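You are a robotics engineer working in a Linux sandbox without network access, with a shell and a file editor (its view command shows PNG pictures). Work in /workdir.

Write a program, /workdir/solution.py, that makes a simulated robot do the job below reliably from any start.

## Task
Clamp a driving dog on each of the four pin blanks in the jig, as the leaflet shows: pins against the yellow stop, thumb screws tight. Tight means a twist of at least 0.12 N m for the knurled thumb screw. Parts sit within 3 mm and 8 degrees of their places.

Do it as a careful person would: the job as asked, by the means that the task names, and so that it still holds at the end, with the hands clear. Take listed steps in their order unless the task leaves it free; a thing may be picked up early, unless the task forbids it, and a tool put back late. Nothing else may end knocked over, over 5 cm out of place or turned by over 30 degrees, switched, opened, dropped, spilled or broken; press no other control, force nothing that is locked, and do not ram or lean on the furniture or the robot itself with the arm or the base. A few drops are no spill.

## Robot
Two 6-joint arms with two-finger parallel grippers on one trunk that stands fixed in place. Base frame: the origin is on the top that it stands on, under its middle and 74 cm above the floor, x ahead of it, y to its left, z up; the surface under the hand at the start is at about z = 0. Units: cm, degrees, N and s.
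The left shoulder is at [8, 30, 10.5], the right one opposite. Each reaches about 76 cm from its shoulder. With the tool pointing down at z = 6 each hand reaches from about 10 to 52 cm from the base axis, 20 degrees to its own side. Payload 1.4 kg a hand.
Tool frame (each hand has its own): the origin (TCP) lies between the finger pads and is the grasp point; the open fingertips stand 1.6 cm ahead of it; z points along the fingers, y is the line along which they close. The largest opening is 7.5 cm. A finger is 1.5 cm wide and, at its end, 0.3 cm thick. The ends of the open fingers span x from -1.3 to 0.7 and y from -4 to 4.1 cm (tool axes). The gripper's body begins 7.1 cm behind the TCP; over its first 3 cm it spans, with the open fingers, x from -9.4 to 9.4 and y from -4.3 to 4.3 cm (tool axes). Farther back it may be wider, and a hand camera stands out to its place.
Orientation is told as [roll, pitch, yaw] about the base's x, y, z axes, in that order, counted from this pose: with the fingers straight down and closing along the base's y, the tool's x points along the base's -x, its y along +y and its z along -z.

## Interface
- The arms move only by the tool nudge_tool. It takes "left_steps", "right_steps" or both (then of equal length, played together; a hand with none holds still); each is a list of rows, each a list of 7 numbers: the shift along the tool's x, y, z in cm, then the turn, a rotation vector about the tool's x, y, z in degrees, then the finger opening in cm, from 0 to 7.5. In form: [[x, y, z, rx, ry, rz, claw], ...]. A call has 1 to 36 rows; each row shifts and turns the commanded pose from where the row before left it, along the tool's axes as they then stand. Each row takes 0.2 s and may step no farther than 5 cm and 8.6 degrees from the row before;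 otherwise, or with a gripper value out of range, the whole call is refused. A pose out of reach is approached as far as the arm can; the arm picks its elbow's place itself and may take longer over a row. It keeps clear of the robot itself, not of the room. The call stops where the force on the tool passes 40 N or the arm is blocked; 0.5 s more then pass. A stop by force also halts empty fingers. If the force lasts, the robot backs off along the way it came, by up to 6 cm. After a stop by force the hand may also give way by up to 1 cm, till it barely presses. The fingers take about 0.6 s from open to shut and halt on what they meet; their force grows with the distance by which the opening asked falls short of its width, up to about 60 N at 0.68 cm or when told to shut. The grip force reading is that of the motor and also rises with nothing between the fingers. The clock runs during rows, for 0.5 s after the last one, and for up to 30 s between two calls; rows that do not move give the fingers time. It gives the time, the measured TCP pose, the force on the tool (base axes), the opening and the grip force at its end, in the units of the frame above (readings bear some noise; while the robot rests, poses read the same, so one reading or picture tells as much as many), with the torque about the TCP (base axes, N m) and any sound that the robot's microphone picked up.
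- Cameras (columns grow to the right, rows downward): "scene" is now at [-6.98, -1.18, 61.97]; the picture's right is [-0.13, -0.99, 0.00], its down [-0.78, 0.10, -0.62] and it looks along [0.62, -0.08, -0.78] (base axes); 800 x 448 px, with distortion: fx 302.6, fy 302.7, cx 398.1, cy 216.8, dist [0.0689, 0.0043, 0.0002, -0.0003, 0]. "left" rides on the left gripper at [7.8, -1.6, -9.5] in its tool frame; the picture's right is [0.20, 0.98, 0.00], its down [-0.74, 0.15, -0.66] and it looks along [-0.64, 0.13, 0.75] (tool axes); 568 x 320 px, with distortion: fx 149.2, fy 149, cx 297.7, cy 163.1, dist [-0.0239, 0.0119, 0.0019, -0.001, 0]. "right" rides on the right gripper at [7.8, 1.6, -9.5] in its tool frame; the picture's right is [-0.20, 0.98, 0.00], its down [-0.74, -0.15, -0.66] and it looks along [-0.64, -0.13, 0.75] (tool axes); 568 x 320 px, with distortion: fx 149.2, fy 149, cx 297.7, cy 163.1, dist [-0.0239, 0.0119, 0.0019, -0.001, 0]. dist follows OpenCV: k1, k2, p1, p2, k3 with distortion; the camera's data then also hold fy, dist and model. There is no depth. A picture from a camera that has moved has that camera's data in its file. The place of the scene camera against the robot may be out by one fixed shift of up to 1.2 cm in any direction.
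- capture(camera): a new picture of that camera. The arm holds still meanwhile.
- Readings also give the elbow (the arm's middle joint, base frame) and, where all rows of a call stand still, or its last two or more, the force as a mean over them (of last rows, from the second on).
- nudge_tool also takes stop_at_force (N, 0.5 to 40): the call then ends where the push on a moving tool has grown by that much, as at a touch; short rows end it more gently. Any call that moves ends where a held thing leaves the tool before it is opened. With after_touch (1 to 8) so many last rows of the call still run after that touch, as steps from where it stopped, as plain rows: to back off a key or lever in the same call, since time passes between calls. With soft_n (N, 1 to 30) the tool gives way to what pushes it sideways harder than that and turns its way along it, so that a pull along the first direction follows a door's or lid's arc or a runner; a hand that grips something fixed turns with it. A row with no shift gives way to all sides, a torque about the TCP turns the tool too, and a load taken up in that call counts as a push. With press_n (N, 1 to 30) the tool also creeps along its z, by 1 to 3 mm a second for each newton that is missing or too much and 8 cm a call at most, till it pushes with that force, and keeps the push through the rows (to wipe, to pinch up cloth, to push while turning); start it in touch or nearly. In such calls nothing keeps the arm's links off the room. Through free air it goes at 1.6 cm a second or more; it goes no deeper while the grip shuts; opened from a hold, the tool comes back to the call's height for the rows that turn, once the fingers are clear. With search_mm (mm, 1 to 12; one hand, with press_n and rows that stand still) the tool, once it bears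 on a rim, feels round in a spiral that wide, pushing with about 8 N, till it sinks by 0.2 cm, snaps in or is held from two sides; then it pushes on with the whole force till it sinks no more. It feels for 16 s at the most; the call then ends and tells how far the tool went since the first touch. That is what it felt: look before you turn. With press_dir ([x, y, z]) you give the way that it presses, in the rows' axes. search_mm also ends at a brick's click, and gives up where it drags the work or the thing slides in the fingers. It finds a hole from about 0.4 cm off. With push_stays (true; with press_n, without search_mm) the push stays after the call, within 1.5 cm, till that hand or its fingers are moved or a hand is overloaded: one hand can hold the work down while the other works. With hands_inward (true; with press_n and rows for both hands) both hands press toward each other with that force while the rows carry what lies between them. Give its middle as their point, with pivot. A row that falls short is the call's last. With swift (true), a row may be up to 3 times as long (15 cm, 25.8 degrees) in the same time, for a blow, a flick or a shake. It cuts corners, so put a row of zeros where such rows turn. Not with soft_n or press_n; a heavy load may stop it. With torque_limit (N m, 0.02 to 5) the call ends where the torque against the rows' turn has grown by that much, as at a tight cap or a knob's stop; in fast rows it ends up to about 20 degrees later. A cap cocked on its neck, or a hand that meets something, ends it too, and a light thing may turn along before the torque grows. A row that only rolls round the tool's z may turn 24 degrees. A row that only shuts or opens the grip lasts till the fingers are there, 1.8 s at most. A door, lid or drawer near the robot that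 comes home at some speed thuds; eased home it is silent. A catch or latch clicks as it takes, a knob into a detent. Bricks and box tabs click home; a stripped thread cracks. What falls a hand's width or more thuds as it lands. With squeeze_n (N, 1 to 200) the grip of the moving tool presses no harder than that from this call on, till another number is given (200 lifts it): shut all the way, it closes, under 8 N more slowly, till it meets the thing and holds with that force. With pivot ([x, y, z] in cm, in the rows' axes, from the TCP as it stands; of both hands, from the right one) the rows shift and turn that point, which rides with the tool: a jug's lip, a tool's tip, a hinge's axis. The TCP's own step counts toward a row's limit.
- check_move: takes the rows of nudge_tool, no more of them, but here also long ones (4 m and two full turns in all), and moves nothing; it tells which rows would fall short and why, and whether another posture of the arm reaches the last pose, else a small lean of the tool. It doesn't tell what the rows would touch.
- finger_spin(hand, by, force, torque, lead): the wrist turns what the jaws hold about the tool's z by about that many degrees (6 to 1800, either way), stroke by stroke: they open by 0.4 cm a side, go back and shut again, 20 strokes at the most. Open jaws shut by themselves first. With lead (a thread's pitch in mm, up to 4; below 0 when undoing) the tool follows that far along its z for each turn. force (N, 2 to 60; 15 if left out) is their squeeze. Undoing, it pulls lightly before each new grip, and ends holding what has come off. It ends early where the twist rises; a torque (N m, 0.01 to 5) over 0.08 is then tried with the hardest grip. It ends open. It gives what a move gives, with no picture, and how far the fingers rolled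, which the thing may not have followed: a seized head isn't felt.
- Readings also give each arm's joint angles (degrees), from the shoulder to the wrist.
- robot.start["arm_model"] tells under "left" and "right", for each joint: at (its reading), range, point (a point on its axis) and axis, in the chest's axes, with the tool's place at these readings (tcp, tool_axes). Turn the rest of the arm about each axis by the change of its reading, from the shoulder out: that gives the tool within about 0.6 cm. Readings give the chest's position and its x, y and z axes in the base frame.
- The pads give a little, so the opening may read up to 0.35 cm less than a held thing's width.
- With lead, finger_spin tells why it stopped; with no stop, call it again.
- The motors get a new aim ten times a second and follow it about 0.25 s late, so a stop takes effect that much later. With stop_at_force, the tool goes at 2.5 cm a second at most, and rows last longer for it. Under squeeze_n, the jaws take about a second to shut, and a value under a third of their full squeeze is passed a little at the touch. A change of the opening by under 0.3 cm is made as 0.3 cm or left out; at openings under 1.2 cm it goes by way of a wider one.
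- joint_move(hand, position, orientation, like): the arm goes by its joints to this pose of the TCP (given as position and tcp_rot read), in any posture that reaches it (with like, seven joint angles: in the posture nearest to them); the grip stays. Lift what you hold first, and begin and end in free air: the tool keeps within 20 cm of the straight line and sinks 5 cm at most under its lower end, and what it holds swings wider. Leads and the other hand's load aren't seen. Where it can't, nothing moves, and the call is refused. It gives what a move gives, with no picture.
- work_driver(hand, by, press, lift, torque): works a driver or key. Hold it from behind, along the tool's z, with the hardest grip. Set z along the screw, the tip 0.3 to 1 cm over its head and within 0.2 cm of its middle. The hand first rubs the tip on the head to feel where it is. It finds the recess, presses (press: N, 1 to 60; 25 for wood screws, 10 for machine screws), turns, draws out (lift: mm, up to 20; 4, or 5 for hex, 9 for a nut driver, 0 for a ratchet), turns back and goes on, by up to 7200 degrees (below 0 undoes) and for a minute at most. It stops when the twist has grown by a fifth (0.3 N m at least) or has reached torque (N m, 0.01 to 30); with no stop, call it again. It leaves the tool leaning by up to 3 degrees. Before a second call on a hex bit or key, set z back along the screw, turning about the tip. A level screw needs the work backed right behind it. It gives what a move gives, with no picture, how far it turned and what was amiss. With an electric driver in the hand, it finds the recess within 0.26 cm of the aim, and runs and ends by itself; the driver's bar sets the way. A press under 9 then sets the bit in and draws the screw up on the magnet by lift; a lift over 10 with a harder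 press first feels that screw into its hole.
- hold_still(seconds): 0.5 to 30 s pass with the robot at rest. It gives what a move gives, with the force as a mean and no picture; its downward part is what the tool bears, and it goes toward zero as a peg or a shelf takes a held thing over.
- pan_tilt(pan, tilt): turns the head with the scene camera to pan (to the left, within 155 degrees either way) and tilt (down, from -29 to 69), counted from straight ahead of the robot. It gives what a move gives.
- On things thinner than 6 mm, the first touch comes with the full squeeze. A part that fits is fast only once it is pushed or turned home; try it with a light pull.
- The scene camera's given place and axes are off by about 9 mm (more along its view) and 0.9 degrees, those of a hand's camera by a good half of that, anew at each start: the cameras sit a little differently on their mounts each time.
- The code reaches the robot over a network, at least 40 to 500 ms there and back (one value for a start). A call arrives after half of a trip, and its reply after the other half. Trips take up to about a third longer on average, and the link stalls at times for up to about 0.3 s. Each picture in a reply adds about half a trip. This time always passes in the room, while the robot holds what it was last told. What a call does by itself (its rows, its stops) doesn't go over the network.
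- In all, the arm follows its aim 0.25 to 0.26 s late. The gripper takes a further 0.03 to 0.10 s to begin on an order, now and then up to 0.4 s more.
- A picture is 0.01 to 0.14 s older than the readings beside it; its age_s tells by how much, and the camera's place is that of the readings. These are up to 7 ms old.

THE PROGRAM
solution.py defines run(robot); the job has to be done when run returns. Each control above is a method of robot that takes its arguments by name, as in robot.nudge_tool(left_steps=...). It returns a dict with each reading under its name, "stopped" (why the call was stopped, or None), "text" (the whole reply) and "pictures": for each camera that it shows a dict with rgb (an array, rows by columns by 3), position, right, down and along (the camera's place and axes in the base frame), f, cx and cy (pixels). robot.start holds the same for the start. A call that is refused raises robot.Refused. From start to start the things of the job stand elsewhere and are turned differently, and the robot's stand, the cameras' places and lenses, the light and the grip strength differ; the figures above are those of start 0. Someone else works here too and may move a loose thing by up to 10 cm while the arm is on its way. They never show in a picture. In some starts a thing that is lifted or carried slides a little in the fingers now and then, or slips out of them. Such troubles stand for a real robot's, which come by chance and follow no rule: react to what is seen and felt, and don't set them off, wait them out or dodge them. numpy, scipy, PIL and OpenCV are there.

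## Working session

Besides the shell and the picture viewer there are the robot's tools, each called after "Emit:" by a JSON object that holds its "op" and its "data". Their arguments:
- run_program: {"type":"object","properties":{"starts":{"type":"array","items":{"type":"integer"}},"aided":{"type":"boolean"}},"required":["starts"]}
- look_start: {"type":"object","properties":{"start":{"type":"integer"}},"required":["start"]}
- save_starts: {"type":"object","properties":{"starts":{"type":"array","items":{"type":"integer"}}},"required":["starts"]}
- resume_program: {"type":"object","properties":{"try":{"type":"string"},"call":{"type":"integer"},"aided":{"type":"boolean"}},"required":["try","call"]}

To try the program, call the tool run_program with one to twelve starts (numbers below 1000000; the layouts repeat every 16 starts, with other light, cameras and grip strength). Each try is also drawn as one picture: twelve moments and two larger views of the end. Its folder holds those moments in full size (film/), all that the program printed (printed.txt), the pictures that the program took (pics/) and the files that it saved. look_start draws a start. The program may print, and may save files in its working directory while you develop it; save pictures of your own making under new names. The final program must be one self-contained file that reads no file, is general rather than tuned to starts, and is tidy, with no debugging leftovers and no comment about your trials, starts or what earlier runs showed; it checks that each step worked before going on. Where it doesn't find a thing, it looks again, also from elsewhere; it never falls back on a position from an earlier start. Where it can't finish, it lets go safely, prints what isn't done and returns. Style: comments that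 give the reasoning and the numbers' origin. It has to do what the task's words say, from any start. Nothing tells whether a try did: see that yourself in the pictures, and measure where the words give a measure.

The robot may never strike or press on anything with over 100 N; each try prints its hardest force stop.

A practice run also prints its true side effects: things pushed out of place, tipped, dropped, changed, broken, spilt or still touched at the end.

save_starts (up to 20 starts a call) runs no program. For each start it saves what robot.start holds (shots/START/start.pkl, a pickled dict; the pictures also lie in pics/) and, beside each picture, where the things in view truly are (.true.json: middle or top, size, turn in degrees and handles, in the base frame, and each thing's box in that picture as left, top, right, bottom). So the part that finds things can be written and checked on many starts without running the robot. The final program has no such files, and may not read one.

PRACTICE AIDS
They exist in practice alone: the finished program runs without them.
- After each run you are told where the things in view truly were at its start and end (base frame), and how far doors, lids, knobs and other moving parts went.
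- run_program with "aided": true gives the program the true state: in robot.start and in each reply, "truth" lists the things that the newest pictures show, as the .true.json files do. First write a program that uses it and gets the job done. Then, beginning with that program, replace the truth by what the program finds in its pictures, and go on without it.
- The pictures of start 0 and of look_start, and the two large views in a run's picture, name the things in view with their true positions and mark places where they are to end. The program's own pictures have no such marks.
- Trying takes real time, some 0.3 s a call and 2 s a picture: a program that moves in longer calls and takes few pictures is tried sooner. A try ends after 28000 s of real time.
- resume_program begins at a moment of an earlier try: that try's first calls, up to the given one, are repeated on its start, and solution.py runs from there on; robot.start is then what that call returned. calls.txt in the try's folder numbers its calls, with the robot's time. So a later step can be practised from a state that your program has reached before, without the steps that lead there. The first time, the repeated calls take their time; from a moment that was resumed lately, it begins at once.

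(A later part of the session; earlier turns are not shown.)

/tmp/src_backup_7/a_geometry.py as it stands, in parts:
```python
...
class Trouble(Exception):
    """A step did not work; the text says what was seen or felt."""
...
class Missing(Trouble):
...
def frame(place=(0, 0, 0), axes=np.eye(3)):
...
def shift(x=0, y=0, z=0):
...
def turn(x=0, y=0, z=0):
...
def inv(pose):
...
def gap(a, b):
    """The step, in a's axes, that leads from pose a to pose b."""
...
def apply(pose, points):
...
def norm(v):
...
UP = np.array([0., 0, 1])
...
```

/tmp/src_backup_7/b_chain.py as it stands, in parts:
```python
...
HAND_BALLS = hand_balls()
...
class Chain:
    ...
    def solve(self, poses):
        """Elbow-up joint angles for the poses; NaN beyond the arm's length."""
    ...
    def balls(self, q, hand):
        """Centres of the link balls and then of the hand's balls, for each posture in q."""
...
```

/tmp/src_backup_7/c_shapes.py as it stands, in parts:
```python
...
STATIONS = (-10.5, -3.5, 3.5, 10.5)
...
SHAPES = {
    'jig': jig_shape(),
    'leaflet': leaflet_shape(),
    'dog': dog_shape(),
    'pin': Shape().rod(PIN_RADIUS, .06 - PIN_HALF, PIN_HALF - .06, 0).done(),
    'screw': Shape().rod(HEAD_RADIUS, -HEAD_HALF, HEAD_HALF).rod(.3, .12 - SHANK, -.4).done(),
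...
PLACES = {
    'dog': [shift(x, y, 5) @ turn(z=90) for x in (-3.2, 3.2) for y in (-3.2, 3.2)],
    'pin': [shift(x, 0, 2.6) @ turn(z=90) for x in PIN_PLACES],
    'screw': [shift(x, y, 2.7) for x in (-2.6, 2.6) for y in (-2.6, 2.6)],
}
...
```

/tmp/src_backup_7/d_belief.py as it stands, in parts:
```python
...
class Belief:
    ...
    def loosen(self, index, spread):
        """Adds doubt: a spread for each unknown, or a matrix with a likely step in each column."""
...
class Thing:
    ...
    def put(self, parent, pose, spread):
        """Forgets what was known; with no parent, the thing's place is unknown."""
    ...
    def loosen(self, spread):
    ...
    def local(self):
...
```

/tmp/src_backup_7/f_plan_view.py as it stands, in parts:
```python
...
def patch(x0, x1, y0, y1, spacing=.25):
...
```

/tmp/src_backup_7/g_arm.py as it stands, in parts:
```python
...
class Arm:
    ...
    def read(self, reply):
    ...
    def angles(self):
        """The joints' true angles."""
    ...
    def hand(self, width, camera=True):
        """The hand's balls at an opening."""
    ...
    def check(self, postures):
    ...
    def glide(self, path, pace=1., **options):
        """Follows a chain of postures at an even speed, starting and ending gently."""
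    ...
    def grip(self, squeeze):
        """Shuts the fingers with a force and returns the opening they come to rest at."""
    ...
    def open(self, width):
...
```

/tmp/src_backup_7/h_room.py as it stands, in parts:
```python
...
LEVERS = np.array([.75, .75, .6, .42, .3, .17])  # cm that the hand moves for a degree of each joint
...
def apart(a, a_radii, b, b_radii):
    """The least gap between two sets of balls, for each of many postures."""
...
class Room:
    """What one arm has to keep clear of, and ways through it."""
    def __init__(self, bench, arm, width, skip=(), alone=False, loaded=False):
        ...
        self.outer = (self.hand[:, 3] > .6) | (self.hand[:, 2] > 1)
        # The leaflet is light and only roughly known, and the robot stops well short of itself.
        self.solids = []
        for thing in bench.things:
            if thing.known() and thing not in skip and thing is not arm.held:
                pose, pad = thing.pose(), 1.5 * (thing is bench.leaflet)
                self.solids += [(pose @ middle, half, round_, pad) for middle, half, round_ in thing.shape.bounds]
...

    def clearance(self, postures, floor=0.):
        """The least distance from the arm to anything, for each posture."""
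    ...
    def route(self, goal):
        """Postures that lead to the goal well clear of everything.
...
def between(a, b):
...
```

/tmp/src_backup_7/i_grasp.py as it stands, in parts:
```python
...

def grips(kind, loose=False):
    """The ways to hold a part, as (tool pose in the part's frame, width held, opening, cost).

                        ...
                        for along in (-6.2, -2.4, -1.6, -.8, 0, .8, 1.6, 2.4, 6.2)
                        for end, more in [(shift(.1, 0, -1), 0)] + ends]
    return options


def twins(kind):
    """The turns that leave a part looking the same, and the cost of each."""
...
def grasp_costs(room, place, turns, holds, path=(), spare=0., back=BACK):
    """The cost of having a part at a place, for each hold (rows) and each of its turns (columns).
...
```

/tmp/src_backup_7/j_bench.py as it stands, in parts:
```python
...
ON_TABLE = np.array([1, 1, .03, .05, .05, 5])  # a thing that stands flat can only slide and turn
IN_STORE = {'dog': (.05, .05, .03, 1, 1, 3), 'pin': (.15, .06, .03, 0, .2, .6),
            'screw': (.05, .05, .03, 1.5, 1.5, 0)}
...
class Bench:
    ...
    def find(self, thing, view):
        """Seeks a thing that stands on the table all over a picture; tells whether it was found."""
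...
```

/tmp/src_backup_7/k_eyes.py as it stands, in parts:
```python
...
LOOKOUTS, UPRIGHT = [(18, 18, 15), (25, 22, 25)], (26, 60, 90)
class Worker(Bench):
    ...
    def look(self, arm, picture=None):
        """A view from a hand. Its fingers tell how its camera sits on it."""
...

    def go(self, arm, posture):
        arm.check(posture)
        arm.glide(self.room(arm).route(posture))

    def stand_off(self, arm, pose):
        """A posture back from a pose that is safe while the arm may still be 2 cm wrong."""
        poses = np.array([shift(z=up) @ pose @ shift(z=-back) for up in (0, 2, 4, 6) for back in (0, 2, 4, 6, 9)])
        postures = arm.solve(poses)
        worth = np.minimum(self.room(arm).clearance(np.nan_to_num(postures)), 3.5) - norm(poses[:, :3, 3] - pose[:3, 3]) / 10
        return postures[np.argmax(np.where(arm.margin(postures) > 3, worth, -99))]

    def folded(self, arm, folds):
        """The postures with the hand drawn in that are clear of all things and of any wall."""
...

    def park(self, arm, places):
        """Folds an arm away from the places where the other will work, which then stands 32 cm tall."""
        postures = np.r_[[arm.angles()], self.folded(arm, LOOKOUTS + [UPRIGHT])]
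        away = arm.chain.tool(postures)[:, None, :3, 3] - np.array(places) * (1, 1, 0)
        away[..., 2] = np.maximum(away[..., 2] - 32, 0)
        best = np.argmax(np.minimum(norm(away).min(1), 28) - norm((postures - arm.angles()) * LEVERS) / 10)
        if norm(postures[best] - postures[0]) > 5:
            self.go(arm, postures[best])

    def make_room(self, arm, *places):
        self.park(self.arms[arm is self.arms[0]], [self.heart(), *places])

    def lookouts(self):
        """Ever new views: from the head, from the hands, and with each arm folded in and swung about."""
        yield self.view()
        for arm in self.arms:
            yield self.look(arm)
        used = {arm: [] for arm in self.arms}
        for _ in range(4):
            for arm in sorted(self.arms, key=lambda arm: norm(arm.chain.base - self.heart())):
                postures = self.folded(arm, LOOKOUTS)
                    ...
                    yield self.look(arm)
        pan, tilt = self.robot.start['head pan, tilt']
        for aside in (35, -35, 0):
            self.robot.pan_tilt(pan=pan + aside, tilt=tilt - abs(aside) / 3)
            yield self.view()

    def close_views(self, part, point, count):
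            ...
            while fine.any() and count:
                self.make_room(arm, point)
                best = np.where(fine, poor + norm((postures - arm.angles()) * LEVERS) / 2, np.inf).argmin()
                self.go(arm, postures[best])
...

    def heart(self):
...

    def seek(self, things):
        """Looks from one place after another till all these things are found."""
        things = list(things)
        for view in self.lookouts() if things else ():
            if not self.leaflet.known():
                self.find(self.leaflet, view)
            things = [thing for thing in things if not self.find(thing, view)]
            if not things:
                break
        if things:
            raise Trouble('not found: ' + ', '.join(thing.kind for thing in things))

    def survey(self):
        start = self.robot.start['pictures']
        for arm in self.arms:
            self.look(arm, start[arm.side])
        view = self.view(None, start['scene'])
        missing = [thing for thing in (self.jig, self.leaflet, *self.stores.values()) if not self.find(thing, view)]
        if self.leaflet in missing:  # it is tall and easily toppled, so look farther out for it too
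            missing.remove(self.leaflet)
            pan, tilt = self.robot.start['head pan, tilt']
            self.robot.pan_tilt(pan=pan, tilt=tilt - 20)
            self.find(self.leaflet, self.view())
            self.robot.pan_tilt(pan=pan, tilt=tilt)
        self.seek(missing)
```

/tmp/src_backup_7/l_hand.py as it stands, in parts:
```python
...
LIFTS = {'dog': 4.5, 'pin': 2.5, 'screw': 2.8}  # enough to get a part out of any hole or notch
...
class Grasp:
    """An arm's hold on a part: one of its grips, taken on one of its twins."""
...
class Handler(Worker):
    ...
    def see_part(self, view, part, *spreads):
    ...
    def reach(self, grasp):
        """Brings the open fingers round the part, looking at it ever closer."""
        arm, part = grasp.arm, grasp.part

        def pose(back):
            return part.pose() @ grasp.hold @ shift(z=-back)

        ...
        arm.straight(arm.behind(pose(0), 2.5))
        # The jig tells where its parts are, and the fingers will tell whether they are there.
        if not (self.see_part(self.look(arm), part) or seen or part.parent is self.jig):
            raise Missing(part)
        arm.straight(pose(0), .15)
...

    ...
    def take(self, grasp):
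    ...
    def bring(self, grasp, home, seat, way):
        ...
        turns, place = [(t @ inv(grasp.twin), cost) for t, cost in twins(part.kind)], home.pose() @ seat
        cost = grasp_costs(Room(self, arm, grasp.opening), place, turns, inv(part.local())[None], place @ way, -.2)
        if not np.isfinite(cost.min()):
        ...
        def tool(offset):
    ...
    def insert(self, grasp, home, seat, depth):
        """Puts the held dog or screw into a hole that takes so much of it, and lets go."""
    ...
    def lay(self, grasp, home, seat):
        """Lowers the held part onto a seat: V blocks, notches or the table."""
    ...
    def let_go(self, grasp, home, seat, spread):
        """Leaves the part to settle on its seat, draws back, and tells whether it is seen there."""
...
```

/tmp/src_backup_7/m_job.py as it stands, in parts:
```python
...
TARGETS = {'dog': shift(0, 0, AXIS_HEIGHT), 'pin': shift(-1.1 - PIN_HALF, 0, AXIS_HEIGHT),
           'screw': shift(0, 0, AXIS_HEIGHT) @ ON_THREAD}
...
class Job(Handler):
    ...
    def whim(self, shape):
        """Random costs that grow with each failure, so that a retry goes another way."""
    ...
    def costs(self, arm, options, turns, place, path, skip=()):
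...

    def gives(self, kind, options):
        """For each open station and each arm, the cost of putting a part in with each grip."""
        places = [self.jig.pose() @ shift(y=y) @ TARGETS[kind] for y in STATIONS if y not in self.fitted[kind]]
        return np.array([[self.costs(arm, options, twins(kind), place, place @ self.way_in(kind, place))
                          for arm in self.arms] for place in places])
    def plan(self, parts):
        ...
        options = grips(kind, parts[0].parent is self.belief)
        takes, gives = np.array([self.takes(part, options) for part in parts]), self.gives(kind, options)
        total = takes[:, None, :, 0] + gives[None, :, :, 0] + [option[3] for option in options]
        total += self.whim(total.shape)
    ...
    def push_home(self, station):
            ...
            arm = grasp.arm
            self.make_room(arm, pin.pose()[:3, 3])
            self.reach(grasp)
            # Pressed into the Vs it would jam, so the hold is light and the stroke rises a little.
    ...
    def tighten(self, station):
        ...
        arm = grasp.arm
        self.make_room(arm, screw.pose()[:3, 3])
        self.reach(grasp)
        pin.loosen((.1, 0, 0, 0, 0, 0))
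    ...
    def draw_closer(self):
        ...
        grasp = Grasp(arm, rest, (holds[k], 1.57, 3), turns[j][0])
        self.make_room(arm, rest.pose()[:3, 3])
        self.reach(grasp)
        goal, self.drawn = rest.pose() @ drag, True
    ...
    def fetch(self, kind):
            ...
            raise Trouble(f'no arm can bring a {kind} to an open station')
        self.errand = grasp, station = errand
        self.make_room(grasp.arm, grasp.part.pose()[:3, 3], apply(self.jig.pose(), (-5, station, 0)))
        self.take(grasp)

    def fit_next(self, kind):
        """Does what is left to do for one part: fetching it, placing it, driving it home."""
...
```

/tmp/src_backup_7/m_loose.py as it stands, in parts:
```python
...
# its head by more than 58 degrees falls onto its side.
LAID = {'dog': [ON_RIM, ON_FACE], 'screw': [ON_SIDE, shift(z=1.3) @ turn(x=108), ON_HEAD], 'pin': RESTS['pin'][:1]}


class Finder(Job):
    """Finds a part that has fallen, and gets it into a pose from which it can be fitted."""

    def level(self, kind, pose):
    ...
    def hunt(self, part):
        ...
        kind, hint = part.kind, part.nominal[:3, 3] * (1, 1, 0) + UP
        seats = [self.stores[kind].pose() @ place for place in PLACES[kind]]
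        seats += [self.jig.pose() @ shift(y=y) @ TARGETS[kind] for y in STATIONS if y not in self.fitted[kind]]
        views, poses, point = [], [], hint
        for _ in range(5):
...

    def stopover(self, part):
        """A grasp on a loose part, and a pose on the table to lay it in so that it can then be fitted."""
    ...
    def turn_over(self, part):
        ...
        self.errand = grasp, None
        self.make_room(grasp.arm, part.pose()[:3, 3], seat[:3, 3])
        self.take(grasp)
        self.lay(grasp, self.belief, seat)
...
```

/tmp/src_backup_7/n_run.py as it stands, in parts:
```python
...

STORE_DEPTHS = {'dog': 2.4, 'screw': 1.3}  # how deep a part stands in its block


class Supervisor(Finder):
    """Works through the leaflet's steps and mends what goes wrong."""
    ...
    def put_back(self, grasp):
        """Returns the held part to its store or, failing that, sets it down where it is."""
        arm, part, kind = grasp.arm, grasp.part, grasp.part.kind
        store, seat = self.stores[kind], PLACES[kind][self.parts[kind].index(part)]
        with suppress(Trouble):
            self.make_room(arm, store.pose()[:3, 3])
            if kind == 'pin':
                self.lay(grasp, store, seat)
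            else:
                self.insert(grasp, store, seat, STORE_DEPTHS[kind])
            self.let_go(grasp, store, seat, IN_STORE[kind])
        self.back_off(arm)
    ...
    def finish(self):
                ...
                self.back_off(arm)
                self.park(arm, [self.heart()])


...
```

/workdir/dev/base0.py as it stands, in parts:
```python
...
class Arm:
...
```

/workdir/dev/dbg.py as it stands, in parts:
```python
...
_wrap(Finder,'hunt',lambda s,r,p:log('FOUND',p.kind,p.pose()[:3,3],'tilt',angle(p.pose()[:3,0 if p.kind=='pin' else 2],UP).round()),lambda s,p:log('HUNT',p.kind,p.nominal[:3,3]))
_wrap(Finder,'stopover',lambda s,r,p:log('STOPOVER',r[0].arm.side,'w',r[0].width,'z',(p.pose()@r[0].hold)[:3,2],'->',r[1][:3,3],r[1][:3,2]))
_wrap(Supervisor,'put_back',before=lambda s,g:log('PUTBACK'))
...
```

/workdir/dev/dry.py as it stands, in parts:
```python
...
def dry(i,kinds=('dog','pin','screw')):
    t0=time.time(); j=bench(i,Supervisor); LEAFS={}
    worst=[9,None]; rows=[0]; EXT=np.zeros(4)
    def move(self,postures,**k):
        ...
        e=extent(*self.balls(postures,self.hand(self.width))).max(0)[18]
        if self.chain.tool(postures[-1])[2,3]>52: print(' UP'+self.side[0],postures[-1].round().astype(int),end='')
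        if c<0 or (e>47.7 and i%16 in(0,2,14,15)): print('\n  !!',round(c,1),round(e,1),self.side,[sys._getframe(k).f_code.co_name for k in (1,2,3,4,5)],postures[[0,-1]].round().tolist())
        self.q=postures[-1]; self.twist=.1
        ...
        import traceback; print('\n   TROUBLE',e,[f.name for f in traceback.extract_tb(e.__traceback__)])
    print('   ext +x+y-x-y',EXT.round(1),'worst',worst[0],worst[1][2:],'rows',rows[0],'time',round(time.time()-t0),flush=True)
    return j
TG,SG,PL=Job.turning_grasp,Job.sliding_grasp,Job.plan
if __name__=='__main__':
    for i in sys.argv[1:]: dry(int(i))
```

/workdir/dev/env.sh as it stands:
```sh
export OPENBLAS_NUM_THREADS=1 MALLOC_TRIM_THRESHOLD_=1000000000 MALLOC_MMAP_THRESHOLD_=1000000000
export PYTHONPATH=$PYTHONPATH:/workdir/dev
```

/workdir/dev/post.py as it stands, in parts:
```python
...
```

View /tmp/a.jpg

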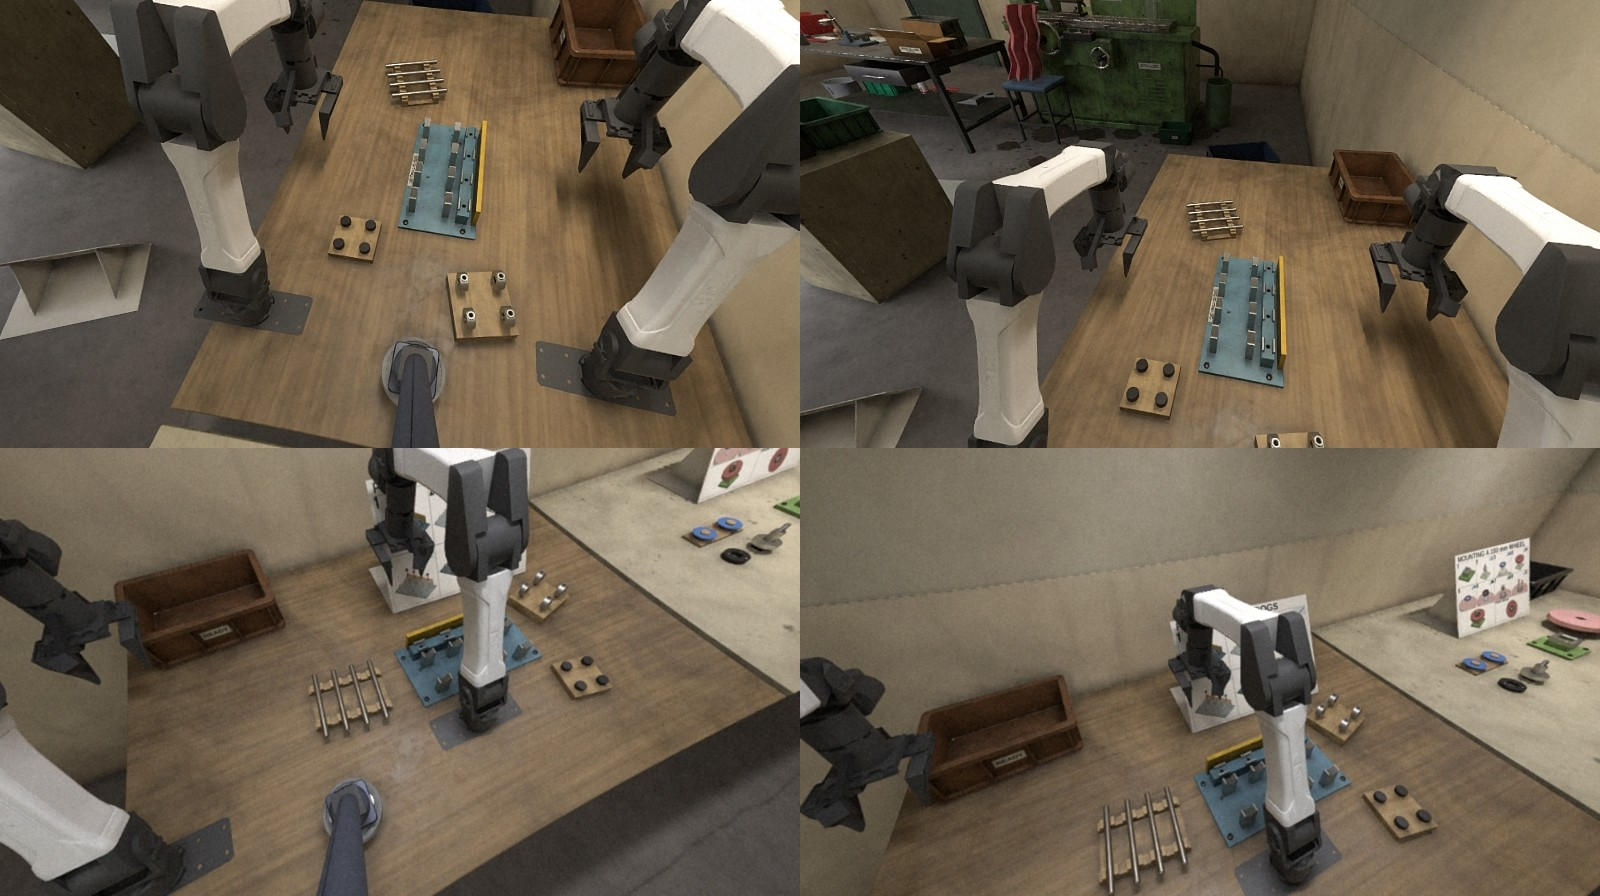

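```bash
cd /workdir; . dev/env.sh; python - <<'EOF'
import sys; sys.path.insert(0,'/workdir/dev')
from edit import sub
sub('k_eyes.py','''    def go(self, arm, posture):
        arm.check(posture)
        arm.glide(self.room(arm).route(posture))
''','''    def go(self, arm, posture):
        """Takes an arm to a posture, once the other one is out of its way."""
        arm.check(posture)
        centres, radii = arm.balls(between(posture, arm.angles())[::4], arm.hand(arm.width)[::3])
        self.park(self.arms[arm is self.arms[0]], centres.reshape(-1, 3), np.tile(radii, len(centres)))
        arm.glide(self.room(arm).route(posture))
''')
sub('k_eyes.py','''        worth = np.minimum(self.room(arm).clearance(np.nan_to_num(postures)), 3.5) - norm(poses[:, :3, 3] - pose[:3, 3]) / 10
''','''        clearance = self.room(arm, alone=True).clearance(np.nan_to_num(postures))
        worth = np.minimum(clearance, 3.5) - norm(poses[:, :3, 3] - pose[:3, 3]) / 10
''')
sub('k_eyes.py','''    def park(self, arm, places):
        """Folds an arm away from the places where the other will work, which then stands 32 cm tall."""
        postures = np.r_[[arm.angles()], self.folded(arm, LOOKOUTS + [UPRIGHT])]
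        away = arm.chain.tool(postures)[:, None, :3, 3] - np.array(places) * (1, 1, 0)
        away[..., 2] = np.maximum(away[..., 2] - 32, 0)
        best = np.argmax(np.minimum(norm(away).min(1), 28) - norm((postures - arm.angles()) * LEVERS) / 10)
        if norm(postures[best] - postures[0]) > 5:
            self.go(arm, postures[best])

    def make_room(self, arm, *places):
        self.park(self.arms[arm is self.arms[0]], [self.heart(), *places])
''','''    def park(self, arm, centres, radii):
        """Folds an arm away from a set of balls, unless there is room for a hand to turn between them."""
        def room(postures):
            own, sizes = arm.balls(postures, arm.hand(arm.width)[::3])
            return apart(own[:, 4:], sizes[4:], centres[None], radii)

        if room(arm.angles()[None])[0] < 13:
            postures = np.r_[[arm.angles()], self.folded(arm, LOOKOUTS + [UPRIGHT])]
            best = np.argmax(np.minimum(room(postures), 22) - norm((postures - arm.angles()) * LEVERS) / 20)
            if norm(postures[best] - postures[0]) > 5:
                arm.glide(self.room(arm).route(postures[best]))

    def glance(self, aside, up):
        """A view with the head turned from where it looked at first."""
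        pan, tilt = self.robot.start['head pan, tilt']
        self.robot.pan_tilt(pan=pan + aside, tilt=tilt - up)
        view = self.view()
        self.robot.pan_tilt(pan=pan, tilt=tilt)
        return view
''')
sub('k_eyes.py','''            yield self.look(arm)
        used = {''','''            yield self.look(arm)
        yield self.glance(0, 20)
        used = {''')
sub('k_eyes.py','''        pan, tilt = self.robot.start['head pan, tilt']
        for aside in (35, -35, 0):
            self.robot.pan_tilt(pan=pan + aside, tilt=tilt - abs(aside) / 3)
            yield self.view()
''','''        for aside in (35, -35):
            yield self.glance(aside, 12)
''')
sub('k_eyes.py','''                self.make_room(arm, point)
''','')
s=open('/workdir/src/k_eyes.py').read()
a=s.index('    def seek(self, things):')
s=s[:a]+'''    def seek(self, things):
        """Looks from one place after another till all these things are found.

        The leaflet is tall and easily toppled, but it need not be on the bench at all. So it is
        given up after eight views, by which time both arms have been drawn out of the way.
        """
        for count, view in enumerate(self.lookouts(), 1):
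            things = [thing for thing in things
                      if not self.find(thing, view) and (thing is not self.leaflet or count < 8)]
            if not things:
                return
        raise Trouble('not found: ' + ', '.join(thing.kind for thing in things))

    def survey(self):
        start = self.robot.start['pictures']
        for arm in self.arms:
            self.look(arm, start[arm.side])
        view = self.view(None, start['scene'])
        missing = [thing for thing in (self.jig, self.leaflet, *self.stores.values()) if not self.find(thing, view)]
        if missing:
            self.seek(missing)


'''
open('/workdir/src/k_eyes.py','w').write(s)
sub('l_hand.py',"cost = grasp_costs(Room(self, arm, grasp.opening), place, turns, inv(part.local())[None], place @ way, -.2)","room = Room(self, arm, grasp.opening, alone=True)\n        cost = grasp_costs(room, place, turns, inv(part.local())[None], place @ way, -.2)")
sub('m_job.py','''            self.make_room(arm, pin.pose()[:3, 3])
''','')
sub('m_job.py','''        self.make_room(arm, screw.pose()[:3, 3])
''','')
sub('m_job.py','''        self.make_room(arm, rest.pose()[:3, 3])
''','')
sub('m_job.py','''        self.errand = grasp, station = errand
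        self.make_room(grasp.arm, grasp.part.pose()[:3, 3], apply(self.jig.pose(), (-5, station, 0)))
        self.take(grasp)
''','''        self.errand = errand
        self.take(errand[0])
''')
sub('m_loose.py','''        self.make_room(grasp.arm, part.pose()[:3, 3], seat[:3, 3])
''','')
sub('n_run.py','''            self.make_room(arm, store.pose()[:3, 3])
''','')
sub('n_run.py','''                self.park(arm, [self.heart()])
''','''                self.park(arm, self.heart() + np.outer((0, 12, 24), UP), np.full(3, 12))
''')
sub('n_run.py','''        for arm in self.arms:
            self.back_off(arm)
            arm.loosen(.3)
''','''        for arm in self.arms:
            with suppress(Stopped):  # one arm may be hemmed in till the other has drawn back
                self.back_off(arm)
            arm.loosen(.3)
''')
EOF
grep -n make_room src/*.py dev/x1[0-2].py dev/dry.py
```

```text
(no output)
```

```bash
cd /workdir; . dev/env.sh; python - <<'EOF'
import sys; sys.path.insert(0,'/workdir/dev')
from edit import sub
sub('i_grasp.py','''def grips(kind, loose=False):''','''def misses_body(kind, hold):
    """Whether fingers that shut on a part's stem get past its ring or head."""
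    body = SHAPES[kind].lumps[0]
    outside = (apply(hold, HAND_BALLS[:, :3]) @ body[:, :3].T - body[:, 3]).max(1)
    return (outside > HAND_BALLS[:, 3] + .2).all()


def grips(kind, loose=False):''')
sub('i_grasp.py','''                        for end, more in [(shift(.1, 0, -1), 0)] + ends]
    return options
''','''                        for end, more in [(shift(.1, 0, -1), 0)] + ends]
    return [option for option in options if option[1] > 1 or misses_body(kind, option[0])]
''')
sub('l_hand.py','''        # The jig tells where its parts are, and the fingers will tell whether they are there.
        if not (self.see_part(self.look(arm), part) or seen or part.parent is self.jig):
''','''        # A part that has left its store is known by itself, and the fingers will tell whether it is there.
        if not (self.see_part(self.look(arm), part) or seen) and part.parent in self.stores.values():
''')
sub('h_room.py','''        # The leaflet is light and only roughly known, and the robot stops well short of itself.
        self.solids = []
''','''        # The leaflet is light and mostly known only roughly, and the robot stops well short of itself.
        self.solids, doubt = [], np.sqrt(bench.belief.cov.diagonal()[bench.leaflet.index[1]])
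''')
sub('h_room.py',"1.5 * (thing is bench.leaflet)","min(.4 + 3 * doubt, 1.5) * (thing is bench.leaflet)")
s=open('/workdir/src/m_loose.py').read()
a=s.index('    def stopover(self, part):'); b=s.index('    def fit_next(self, kind):')
s=s[:a]+'''    def own_seat(self, part):
        return PLACES[part.kind][self.parts[part.kind].index(part)]

    def stopover(self, part):
        """A grasp on a loose part, and a home and seat for it from which it can then be fitted.

        Best is its store, where a dog may face any way and so lets the hand lean as it likes.
        Else the part is laid on the table, where it can be taken anew.
        """
        kind, options, store = part.kind, grips(part.kind, True), self.stores[part.kind]
        extra = np.array([option[3] for option in options])
        takes, turns = np.array(self.takes(part, options)).transpose(1, 0, 2)

        def grasp(side, k):
            return Grasp(self.arms[side], part, options[k], twins(kind)[int(turns[side, k])][0])

        seats = [self.own_seat(part) @ turn(z=yaw) for yaw in range(0, 180, 20 if kind == 'dog' else 180)]
        stows = self.gives(kind, options, store.pose() @ seats)[:, :, 0] + extra
        total = takes + stows + self.whim(stows.shape)
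        if np.isfinite(total.min()):
            j, side, k = np.unravel_index(total.argmin(), total.shape)
            return grasp(side, k), store, seats[j]
        onward = np.r_[self.gives(kind, options, self.open_places(kind))[:, :, 0] + extra, stows].min(0)
        takes, least, best = takes + extra / 9, np.inf, None
        for spot in self.free_spots(part):
            for seat in [frame(spot) @ pose for rest in LAID[kind] for pose in all_round(rest, 8)]:
                there = np.full(takes.shape, np.inf)
                for side, arm in enumerate(self.arms):
                    # Only the best few grips on either leg are worth trying there.
                    chosen = np.r_[np.argsort(takes[side])[:25], np.argsort(onward[side])[:60]]
                    there[side, chosen] = self.costs(arm, [options[k] for k in chosen], twins(kind), seat,
                                                     [shift(z=LIFTS[kind]) @ seat], [part])[0]
                cost = (takes + there).min() + min((there + onward).min(), 50) + self.dice.uniform()
                if cost < least:
                    least, best = cost, (grasp(*np.unravel_index((takes + there).argmin(), takes.shape)), self.belief, seat)
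            if least < 25:
                break
        if not best:
            raise Trouble(f'the {kind} lies where no hand gets at it')
        return best

    def leave(self, grasp, home, seat):
        """Puts the held part on the table or into its store, and lets go."""
        part, flat = grasp.part, home is self.belief
        if flat or part.kind == 'pin':
            self.lay(grasp, home, seat)
        else:
            self.insert(grasp, home, seat, STORE_DEPTHS[part.kind])
        if not self.let_go(grasp, home, *self.settled(part.kind, seat) if flat else (seat, IN_STORE[part.kind])):
            raise Missing(part)

    def errand_for(self, kind):
        """A loose part comes first, as it may lie in the way of the others."""
        for part in self.parts[kind] * 3:
            if part.parent is self.belief:
                errand = self.plan([part])
                if errand:
                    return errand
                grasp, home, seat = self.stopover(part)
                self.errand = grasp, None
                self.take(grasp)
                self.leave(grasp, home, seat)
        return super().errand_for(kind)

'''+s[b:]
s=s.replace('''

class Finder(Job):''','''STORE_DEPTHS = {'dog': 2.4, 'screw': 1.3}  # how deep a part stands in its block


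class Finder(Job):''').replace("[ON_SIDE, shift(z=1.3) @ turn(x=108), ON_HEAD], 'pin': RESTS['pin'][:1]}\nSTORE","[ON_SIDE, shift(z=1.3) @ turn(x=108), ON_HEAD], 'pin': RESTS['pin'][:1]}\nSTORE")
open('/workdir/src/m_loose.py','w').write(s)
sub('n_run.py','''STORE_DEPTHS = {'dog': 2.4, 'screw': 1.3}  # how deep a part stands in its block


''','')
sub('n_run.py','''        arm, part, kind = grasp.arm, grasp.part, grasp.part.kind
        store, seat = self.stores[kind], PLACES[kind][self.parts[kind].index(part)]
        with suppress(Trouble):
            if kind == 'pin':
                self.lay(grasp, store, seat)
            else:
                self.insert(grasp, store, seat, STORE_DEPTHS[kind])
            self.let_go(grasp, store, seat, IN_STORE[kind])
''','''        arm, part = grasp.arm, grasp.part
        with suppress(Trouble):
            self.leave(grasp, self.stores[part.kind], self.own_seat(part))
''')
sub('m_job.py','''    def gives(self, kind, options):
        """For each open station and each arm, the cost of putting a part in with each grip."""
        places = [self.jig.pose() @ shift(y=y) @ TARGETS[kind] for y in STATIONS if y not in self.fitted[kind]]
''','''    def open_places(self, kind):
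        return [self.jig.pose() @ shift(y=y) @ TARGETS[kind] for y in STATIONS if y not in self.fitted[kind]]

    def gives(self, kind, options, places):
        """For each place and each arm, the cost of putting a part in with each grip."""
''')
sub('m_job.py','''        takes, gives = np.array([self.takes(part, options) for part in parts]), self.gives(kind, options)
''','''        takes = np.array([self.takes(part, options) for part in parts])
        gives = self.gives(kind, options, self.open_places(kind))
''')
sub('m_loose.py','''        seats = [self.stores[kind].pose() @ place for place in PLACES[kind]]
        seats += [self.jig.pose() @ shift(y=y) @ TARGETS[kind] for y in STATIONS if y not in self.fitted[kind]]
''','''        seats = [self.stores[kind].pose() @ place for place in PLACES[kind]] + self.open_places(kind)
''')
EOF
sed -n 18,26p src/m_loose.py; grep -n "errand_for" -A8 src/m_job.py | head -30; sed -i "s/'->',r\[1\]\[:3,3\],r\[1\]\[:3,2\]/'->',r[1].kind,r[2][:3,3],r[2][:3,2]/" dev/dbg.py; grep -n stopover dev/dbg.py
```

```text
FLAT = np.array([.5, .5, .03, 1, 1, 10])  # in the base's axes: a part that lies flat can only slide and turn
# How a part is laid down so that it can be taken the right way up. A screw that is tipped from
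# its head by more than 58 degrees falls onto its side.
LAID = {'dog': [ON_RIM, ON_FACE], 'screw': [ON_SIDE, shift(z=1.3) @ turn(x=108), ON_HEAD], 'pin': RESTS['pin'][:1]}
STORE_DEPTHS = {'dog': 2.4, 'screw': 1.3}  # how deep a part stands in its block


class Finder(Job):
    """Finds a part that has fallen, and gets it into a pose from which it can be fitted."""
241:    def errand_for(self, kind):
242-        parts = [part for part in self.parts[kind] if part.parent is self.stores[kind]]
243-        errand = self.plan(parts)
244-        if not errand and kind == 'pin' and not self.drawn:
245-            self.draw_closer()
246-            errand = self.plan(parts)
247-        return errand
248-
249-    def fetch(self, kind):
250:        errand = self.errand_for(kind)
251-        if not errand:
252-            raise Trouble(f'no arm can bring a {kind} to an open station')
253-        self.errand = errand
254-        self.take(errand[0])
255-
256-    def fit_next(self, kind):
257-        """Does what is left to do for one part: fetching it, placing it, driving it home."""
258-        if self.fitted[kind].keys() == self.done[kind]:
128:_wrap(Finder,'stopover',lambda s,r,p:log('STOPOVER',r[0].arm.side,'w',r[0].width,'z',(p.pose()@r[0].hold)[:3,2],'->',r[1].kind,r[2][:3,3],r[2][:3,2]))
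```

```bash
cd /workdir; . dev/env.sh; python - <<'EOF'
import sys; sys.path.insert(0,'/workdir/dev')
from edit import sub
sub('m_job.py','''        errand = self.plan(parts)
        if not errand and kind == 'pin' and not self.drawn:
''','''        errand = parts and self.plan(parts)
        if errand is None and kind == 'pin' and not self.drawn:
''')
EOF
cat > /tmp/t.py <<'EOF'
from post import *
import glob,post,lib
for run,st in (('035_start305',3.5),('035_start308',3.5),('035_start309',-10.5),('035_start310',10.5)):
    for f in sorted(glob.glob(f'/workdir/runs/{run}/trouble*.pkl'),key=lambda s:int(s.split('trouble')[1][:-4]))[:4]:
        j=load(run,f.split('/')[-1]); j.failures=0
        for y in STATIONS:
            if y!=st: j.fitted['dog'][y]=None
        for p in j.parts['dog']:
            if p.parent is j.belief:
                t=time.time(); print(run,f[-14:],p.pose()[:3,3],p.pose()[:3,2])
                try:
                    if not j.plan([p]): j.stopover(p)
                except Trouble as e: print(e)
                print('   time',round(time.time()-t),'leaflet doubt',np.sqrt(j.belief.cov.diagonal()[j.leaflet.index[1]]).round(2))
EOF
python /tmp/t.py | grep -v SAVED
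```

```text
035_start305 trouble152.pkl [15.13 -4.97  0.69] [-0.79  0.61  0.01]
STOPOVER left w 3.4 z [ 0.22 -0.3  -0.93] -> table [14.94 -3.82  0.69] [0. 1. 0.]
   time 10 leaflet doubt 0.11
035_start308 /trouble35.pkl [ 36.78 -44.68   4.52] [ 0.79 -0.52  0.32]
STOPOVER right w 0.6 z [ 0.37 -0.24 -0.9 ] -> table [ 13.91 -10.06   1.72] [0.67 0.67 0.33]
   time 5 leaflet doubt 0.24
035_start308 /trouble52.pkl [ 36.79 -44.7    4.51] [ 0.79 -0.52  0.32]
STOPOVER right w 0.6 z [ 0.37 -0.24 -0.9 ] -> table [ 13.92 -10.06   1.72] [0.67 0.67 0.33]
   time 6 leaflet doubt 0.22
035_start308 /trouble68.pkl [ 36.78 -44.69   4.51] [ 0.79 -0.53  0.32]
STOPOVER right w 0.6 z [ 0.37 -0.24 -0.9 ] -> table [ 13.91 -10.05   1.72] [0.67 0.67 0.33]
   time 6 leaflet doubt 0.21
035_start309 /trouble86.pkl [22.35 10.98  0.7 ] [-0.01 -1.   -0.01]
STOPOVER right w 3.4 z [ 0.01  0.71 -0.7 ] -> dog block [-3.2 -3.2  5. ] [0. 0. 1.]
   time 6 leaflet doubt 0.16
035_start309 trouble147.pkl [12.77  0.78  0.69] [ 0.72 -0.69  0.01]
STOPOVER right w 3.4 z [-0.28  0.26 -0.93] -> table [16.79  4.09  0.69] [-0.71 -0.71  0.  ]
   time 11 leaflet doubt 0.13
035_start309 trouble205.pkl [23.85  8.8   0.69] [-0.68 -0.74 -0.  ]
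STOPOVER right w 3.4 z [ 0.48  0.52 -0.7 ] -> dog block [-3.2 -3.2  5. ] [0. 0. 1.]
   time 6 leaflet doubt 0.12
035_start310 /trouble34.pkl [ 44.73 -30.05   0.68] [ 0.05 -1.    0.01]
the dog lies where no hand gets at it
   time 11 leaflet doubt 0.23
```

```bash
cd /workdir; . dev/env.sh; cat > /tmp/t.py <<'EOF'
from post import *
import glob,re
j=load('035_start310','trouble34.pkl'); p=[p for p in j.parts['dog'] if p.parent is j.belief][0]
print(j.leaflet.pose()[:3,3],gap(np.eye(4),j.leaflet.pose())[5])
o=grips('dog',True); print(len(o),sum(x[1]<1 for x in o))
t=np.array(j.takes(p,o)); print(np.isfinite(t[:,0]).sum(1))
lf=j.leaflet; par=lf.parent; lf.parent=None
t=np.array(j.takes(p,o)); print(np.isfinite(t[:,0]).sum(1)); lf.parent=par
arm=j.arms[1]
for k in np.argsort(t[1,0])[:400:25]:
    tw=twins('dog')[int(t[1,1,k])][0]; T=p.pose()@tw@o[k][0]
    room=Room(j,arm,o[k][2],[p],alone=True)
    print(o[k][1],T[:3,3],T[:3,2],T[:3,0],[room.clearance(arm.solve(x)[None]).round(2) for x in (T,T@shift(z=-4.5),shift(z=4.5)@T)])
T={0:(64.5,-29.4),1:(54.8,-8.1),3:(49.2,-47.6),4:(56.3,-13.4),6:(57.2,-32),7:(56.6,-25.1),15:(54.4,-23.5)}
for d in sorted(glob.glob('/workdir/runs/03[24]_*')):
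    n=int(d.split('start')[1])%16
    if n in T:
      for nm in ('dog1.pkl','screw3.pkl'):
        if os.path.exists(d+'/'+nm):
            j=load(d.split('/')[-1],nm); print(d[-12:],nm,apply(inv(j.leaflet.pose()),(*T[n],0))[:2],np.sqrt(j.belief.cov.diagonal()[j.leaflet.index[1]]).round(2))
EOF
python /tmp/t.py | grep -v SAVED
```

```text
[ 56.68 -32.44  -0.02] -88.20128761054096
2259 1230
[0 0]
[  0 155]
3.4 [ 44.69 -30.28   1.98] [-0.01 -0.01 -1.  ] [ 0.21  0.98 -0.02] [array([-1.54]), array([0.53]), array([0.56])]
3.4 [ 44.69 -29.95   2.  ] [ 0.13 -0.23 -0.96] [-0.52  0.81 -0.27] [array([-2.21]), array([0.44]), array([0.03])]
3.4 [ 44.66 -29.78   1.97] [ 0.11 -0.38 -0.92] [-0.28  0.87 -0.39] [array([-1.52]), array([0.75]), array([0.55])]
3.4 [ 44.74 -30.06   2.07] [ 0.08  0.36 -0.93] [0.2  0.91 0.37] [array([-1.52]), array([0.74]), array([0.56])]
3.4 [ 44.74 -29.97   1.93] [-0.   -0.14 -0.99] [ 0.05 -0.99  0.14] [array([-1.57]), array([0.41]), array([0.46])]
0.6 [ 44.6  -26.92   1.89] [-0.   -0.14 -0.99] [ 0.05 -0.99  0.14] [array([-0.45]), array([1.65]), array([1.7])]
3.4 [ 44.87 -30.43   1.87] [-0.09  0.23 -0.97] [ 0.29 -0.92 -0.25] [array([-1.56]), array([0.06]), array([0.43])]
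0.6 [ 44.58 -25.3    0.54] [ 0.05 -1.    0.01] [ 0.7   0.02 -0.71] [array([-6.5]), array([-6.57]), array([-2.92])]
0.6 [ 44.42 -26.06   0.41] [ 0.05 -1.    0.01] [0.51 0.04 0.86] [array([-9.57]), array([-9.63]), array([-5.07])]
0.6 [ 43.85 -26.28   0.44] [ 0.41 -0.9   0.11] [0.88 0.43 0.23] [array([-6.58]), array([-7.07]), array([-4.32])]
3.4 [ 44.91 -29.27   0.78] [-0.21 -0.95 -0.24] [ 0.05  0.24 -0.97] [array([-7.12]), array([nan]), array([-5.2])]
0.6 [ 43.93 -26.28   0.27] [ 0.38 -0.9   0.2 ] [0.78 0.43 0.45] [array([-9.03]), array([-9.94]), array([-4.53])]
3.4 [ 44.68 -28.85   1.05] [ 0.04 -0.93 -0.37] [-0.02  0.37 -0.93] [array([-5.26]), array([-3.59]), array([-2.03])]
0.6 [ 44.14 -25.43   1.  ] [ 0.39 -0.85 -0.34] [ 0.58  0.52 -0.62] [array([-2.58]), array([-0.21]), array([-1.29])]
0.6 [ 44.22 -26.31   1.22] [ 0.34 -0.79 -0.52] [ 0.36  0.62 -0.7 ] [array([-2.06]), array([1.01]), array([0.18])]
1.38 [ 44.26 -28.93   0.67] [ 0.54 -0.84  0.01] [ 0.84  0.54 -0.01] [array([-3.8]), array([-3.82]), array([-2.43])]
032_start209 dog1.pkl [ 0.06 -1.92] 0.33
032_start209 screw3.pkl [ 1.42 -1.17] 0.16
032_start211 dog1.pkl [-0.05 -1.24] 0.28
032_start211 screw3.pkl [-0.26 -1.16] 0.24
032_start223 dog1.pkl [ 0.84 -0.86] 0.52
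034_start224 dog1.pkl [ 0.43 -0.57] 0.41
034_start224 screw3.pkl [ 0.46 -0.49] 0.25
034_start225 dog1.pkl [ 0.7  -1.76] 0.32
034_start225 screw3.pkl [ 1.57 -1.25] 0.16
034_start227 dog1.pkl [ 0.38 -1.52] 0.27
034_start227 screw3.pkl [ 0.33 -1.34] 0.24
034_start228 dog1.pkl [ 0.78 -1.27] 0.29
034_start228 screw3.pkl [ 1.26 -1.01] 0.16
034_start230 dog1.pkl [ 0.51 -0.08] 0.27
034_start230 screw3.pkl [0.46 0.15] 0.23
034_start231 dog1.pkl [ 0.88 -1.18] 0.3
034_start231 screw3.pkl [ 1.07 -0.97] 0.18
034_start239 dog1.pkl [ 0.77 -0.17] 0.51
034_start239 screw3.pkl [ 0.87 -0.3 ] 0.21
```

```bash
cd /workdir; . dev/env.sh; python - <<'EOF'
import sys; sys.path.insert(0,'/workdir/dev')
from edit import sub
sub('h_room.py','''        # The leaflet is light and mostly known only roughly, and the robot stops well short of itself.
        self.solids, doubt = [], np.sqrt(bench.belief.cov.diagonal()[bench.leaflet.index[1]])
''','''        # The leaflet is light and only roughly known, and the robot stops well short of itself.
        self.solids = []
''')
sub('h_room.py',"min(.4 + 3 * doubt, 1.5) * (thing is bench.leaflet)","1.5 * (thing is bench.leaflet)")
EOF
cat > dev/dry2.py <<'EOF'
"""dry run on made-up layouts"""
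import dry, layouts
from dry import *
STANDS={'A':(35.4,-17,0),'C':(25.4,-37,0),'D':(35.4,-37,0),'B':(43,-5.4,-90),'E':(25.4,-17,0),'F':(45.4,-17,0),'G':(35.4,3,0),'H':(35.4,-27,0),'I':(43,5.4,90),'J':(35.4,17,0),'K':(25.4,-27,0),'L':(45.4,-37,0),'M':(43,-15.4,-90),'N':(25.4,3,0),'O':(35.4,-7,0)}
def made(name):
    s,seed=name[0],int(name[1:]); rng=np.random.default_rng(seed*100+ord(s))
    st=start_of({'A':1,'C':3,'D':6,'B':0,'M':0}.get(s,0)); b=Supervisor(Fake(st))
    x,y,a=STANDS[s]; J=shift(x,y)@turn(z=a); b.jig.put(b.belief,J,ON_TABLE)
    R={'dog':(0.5,4.8,-31,-24,25),'pin':(-9.5,-.5,27.5,44.6,35),'screw':(-18.5,-9.5,-28,-22,30)}
    if s in 'BIM': R['pin']=(-19,-8,30,32.5,35); R['screw']=(-22,-19,-21,-13,30)
    if s in 'CDKL': R['pin']=(-6,-1,27.5,31,30)
    if s=='A': R['pin']=(-9.5,-.5,36,44.6,35)
    placed=[b.jig]
    def hit(t):
        m,h,_=t.shape.hull; P=apply(t.pose()@m,np.insert(patch(-h[0],h[0],-h[1],h[1],.5),2,0,1))
        for o in placed:
            m2,h2,_=o.shape.hull
            if (abs(apply(inv(o.pose()@m2),P))<h2+1)[:,:2].all(1).any(): return True
        return min(norm((P-c)[:,:2]).min()-r for c,r in [(b.arms[0].chain.base,7),(b.arms[1].chain.base,7),(np.zeros(3),7)])<0
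    for k,(x0,x1,y0,y1,yw) in R.items():
        for n in range(300):
            g=n/100
            b.stores[k].put(b.belief,J@shift(rng.uniform(x0-g,x1+g),rng.uniform(y0-g,y1+g))@turn(z=-90+rng.uniform(-yw,yw)),ON_TABLE)
            if not hit(b.stores[k]): break
        placed.append(b.stores[k])
    for n in range(50):
        b.leaflet.put(b.belief,J@shift(rng.uniform(19,27),rng.uniform(-11,12))@turn(z=-90+rng.uniform(-12,12)),ON_TABLE)
        if not hit(b.leaflet) and min(Room(b,a,7.5).clearance(a.angles()[None])[0] for a in b.arms)>0: break
    else: b.leaflet.parent=None
    print(name,*[f'{t.kind[:3]} {t.pose()[:2,3].round()} {gap(np.eye(4),t.pose())[5]:.0f}' for t in b.stores.values()])
    return b
if __name__=='__main__':
    for n in sys.argv[1:]:
        if n[0].isdigit(): dry.bench=layouts.bench; dry.dry(int(n))
        else: dry.bench=lambda i,c:made(n); dry.dry(1)
EOF
python - <<'EOF'
s=open('/workdir/dev/dry.py').read()
s=s.replace("        EXT[:]=","""        o=j.arms[self is j.arms[0]]; oc,orr=o.balls(o.angles(),o.hand(o.width)); g=apart(*self.balls(postures,self.hand(self.width)),oc[None],orr).min(); GAP[0]=min(GAP[0],g)
        if sys._getframe(2).f_code.co_name=='park': print(' P'+self.side[0],postures[-1][:3].round().astype(int),end='')
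        EXT[:]=""")
s=s.replace("EXT=np.zeros(4)","EXT=np.zeros(4); GAP=[99]").replace("'rows',rows[0]","'arm gap',round(GAP[0],1),'rows',rows[0]")
s=s.replace("        if self.chain.tool(postures[-1])[2,3]>52: print(' UP'+self.side[0],postures[-1].round().astype(int),end='')\n","")
open('/workdir/dev/dry.py','w').write(s)
EOF
cd dev; (timeout 560 python dry2.py 7 0 15 1 > /tmp/d1.txt 2>&1 &); timeout 560 python dry2.py 3 6 2 > /tmp/d2.txt 2>&1; sleep 5; cat /tmp/d1.txt /tmp/d2.txt | cut -c1-420
```

```text
Traceback (most recent call last):
  File "/workdir/dev/dry2.py", line 34, in <module>
    if n[0].isdigit(): dry.bench=layouts.bench; dry.dry(int(n))
                                                ^^^^^^^
AttributeError: 'function' object has no attribute 'dry'
Traceback (most recent call last):
  File "/workdir/dev/dry2.py", line 34, in <module>
    if n[0].isdigit(): dry.bench=layouts.bench; dry.dry(int(n))
                                                ^^^^^^^
AttributeError: 'function' object has no attribute 'dry'
```

```bash
cd /workdir; . dev/env.sh; sed -i 's/^import dry, layouts/import dry as D, layouts/; s/dry\.bench/D.bench/g; s/dry\.dry(/D.dry(/g' dev/dry2.py; cd dev; (timeout 560 python dry2.py 7 0 15 1 > /tmp/d1.txt 2>&1 &); timeout 560 python dry2.py 3 6 2 > /tmp/d2.txt 2>&1; sleep 15; cat /tmp/d1.txt /tmp/d2.txt | cut -c1-420
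```

```text
layout 7 leaflet True
   dog | r0 l0 | r3 l7 | r1 l0 | r2 l7
   pin | l3 l8 Pr [-20 -14  96] sl2.4 sl2.4 | l2 l8 sl2.4 sl2.4 | r0 l19 Pl [-10 -14  96] sr2.4 sr2.4 | l1 l15 Pr [-40 -22 109] sl2.4 sl2.4
   screw | r1 l7 Pl [ 70 -14  96] tr25/5 | r0 l7 tr25/5 | r2 l7 tr25/5 | r3 l15 tr25/5 Pl [  0 -14  96]
 Pr [-50 -14  96]   ext +x+y-x-y [53.1 39.8  6.5 62.2] worst 0.31 ['reach', 'reach'] arm gap 7.9 rows 3031 time 88
layout 0 leaflet True
   dog | r3 l30 | r2 l15 | r0 l7 | r1 l7
   pin | l0 l51 Pr [ 30 -14  96] sl2.4 Pr [  0 -14  96] sl2.4 | l1 l60 sl2.4 sl2.4 | l2 l50 sl2.4 sl2.4 | l3 l60 sl2.4 sl2.4
   screw | r0 l15 Pl [-10 -14  96] tr25/5 | r1 l15 tr25/5 | r2 l22 tr16/20 | r3 l30 tr13/35
 Pr [ 90 -22 109]   ext +x+y-x-y [77.6 39.4  4.1 43.6] worst 0.23 ['insert', 'place'] arm gap 7.9 rows 2785 time 75
layout 15 leaflet True
   dog | r3 l30 | r2 l15 | r0 l7 | r1 l7
   pin | l0 l37 Pr [-20 -22 109] sl2.4 sl2.4 | l1 l47 sl2.4 sl2.4 | l2 l57 sl2.4 sl2.4 NOPLAN
  !! -0.7 -10.9 left ['glide', 'straight', 'draw_closer', 'errand_for', 'errand_for'] [[10.0, 54.0, 61.0, 15.0, 89.0, -0.0], [16.0, 46.0, 74.0, 12.0, 109.0, 17.0]]
 | l3 l59 sl2.4 sl2.4
   screw | r0 l15 Pl [-10 -14  96] tr25/5 | r1 l22 tr25/5 | r2 l22 tr16/20 | r3 l30 Pl [-20 -22 109] tr13/35
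 Pr [-30 -22 109]   ext +x+y-x-y [79.7 42.3 10.3 46.9] worst -0.72 ['draw_closer', 'errand_for'] arm gap 4.8 rows 2941 time 63
layout 3 leaflet True
   dog | r1 l7
  !! -0.1 70.6 right ['glide', 'go', 'reach', 'reach', 'take'] [[-2.0, 22.0, 74.0, 81.0, 90.0, 1.0], [-61.0, 19.0, 86.0, 68.0, 92.0, 12.0]]
 | r2 l7 | r3 l7 | r0 l15
   pin | r2 l7 sr2.4 sr2.4 | r3 l0 sr2.4 sr2.4 | r0 l7 sr2.4 sr2.4 | r1 l7 sr2.4 sr2.4
   screw | r1 l7 tr25/5 | r0 l7 tr25/5 | r2 l7 tr25/5 | r3 l7 tr25/5
 Pr [-90 -22 109]   ext +x+y-x-y [52.8  9.6 10.6 77.4] worst -0.1 ['reach', 'reach'] arm gap 15.9 rows 3035 time 156
layout 6 leaflet True
   dog | r3 l8 | r2 l15 | r1 l15 | r0 l23
   pin | r0 l12 sr2.4 sr2.4 | r3 l7 sr2.4 sr2.4 | r2 l12 sr2.4 sr2.4 | r1 l12 sr2.4 sr2.4
   screw | r2 l7 tr25/5 | r1 l7 tr25/5 | r3 l7 tr25/5 | r0 l15 tr25/5
 Pr [ 60 -14  96]   ext +x+y-x-y [53.7  1.8  5.9 75.1] worst 0.27 ['insert', 'place'] arm gap 23.7 rows 2887 time 84
layout 2 leaflet True
   dog | r3 l30 | r2 l15 | r1 l7 | r0 l0
   pin | r0 l55 Pl [-10 -22 109] sr2.4 sr2.4 | r1 l64 sr2.4 sr2.4 | l2 l56 Pr [ 40 -14  96] sl2.4 sl2.4 | l3 l60 sl2.4 sl2.4
   screw | l0 l15 Pr [-10 -22 109] tl19/15 | l1 l22 tl14/20 | r2 l22 Pl [-10 -22 109] tr17/20 | r3 l30 Pl [-10 -14  96] tr13/35
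 Pr [ 90 -22 109]   ext +x+y-x-y [78.  40.6  7.5 44.9] worst 0.23 ['insert', 'place'] arm gap 7.7 rows 2724 time 58
```

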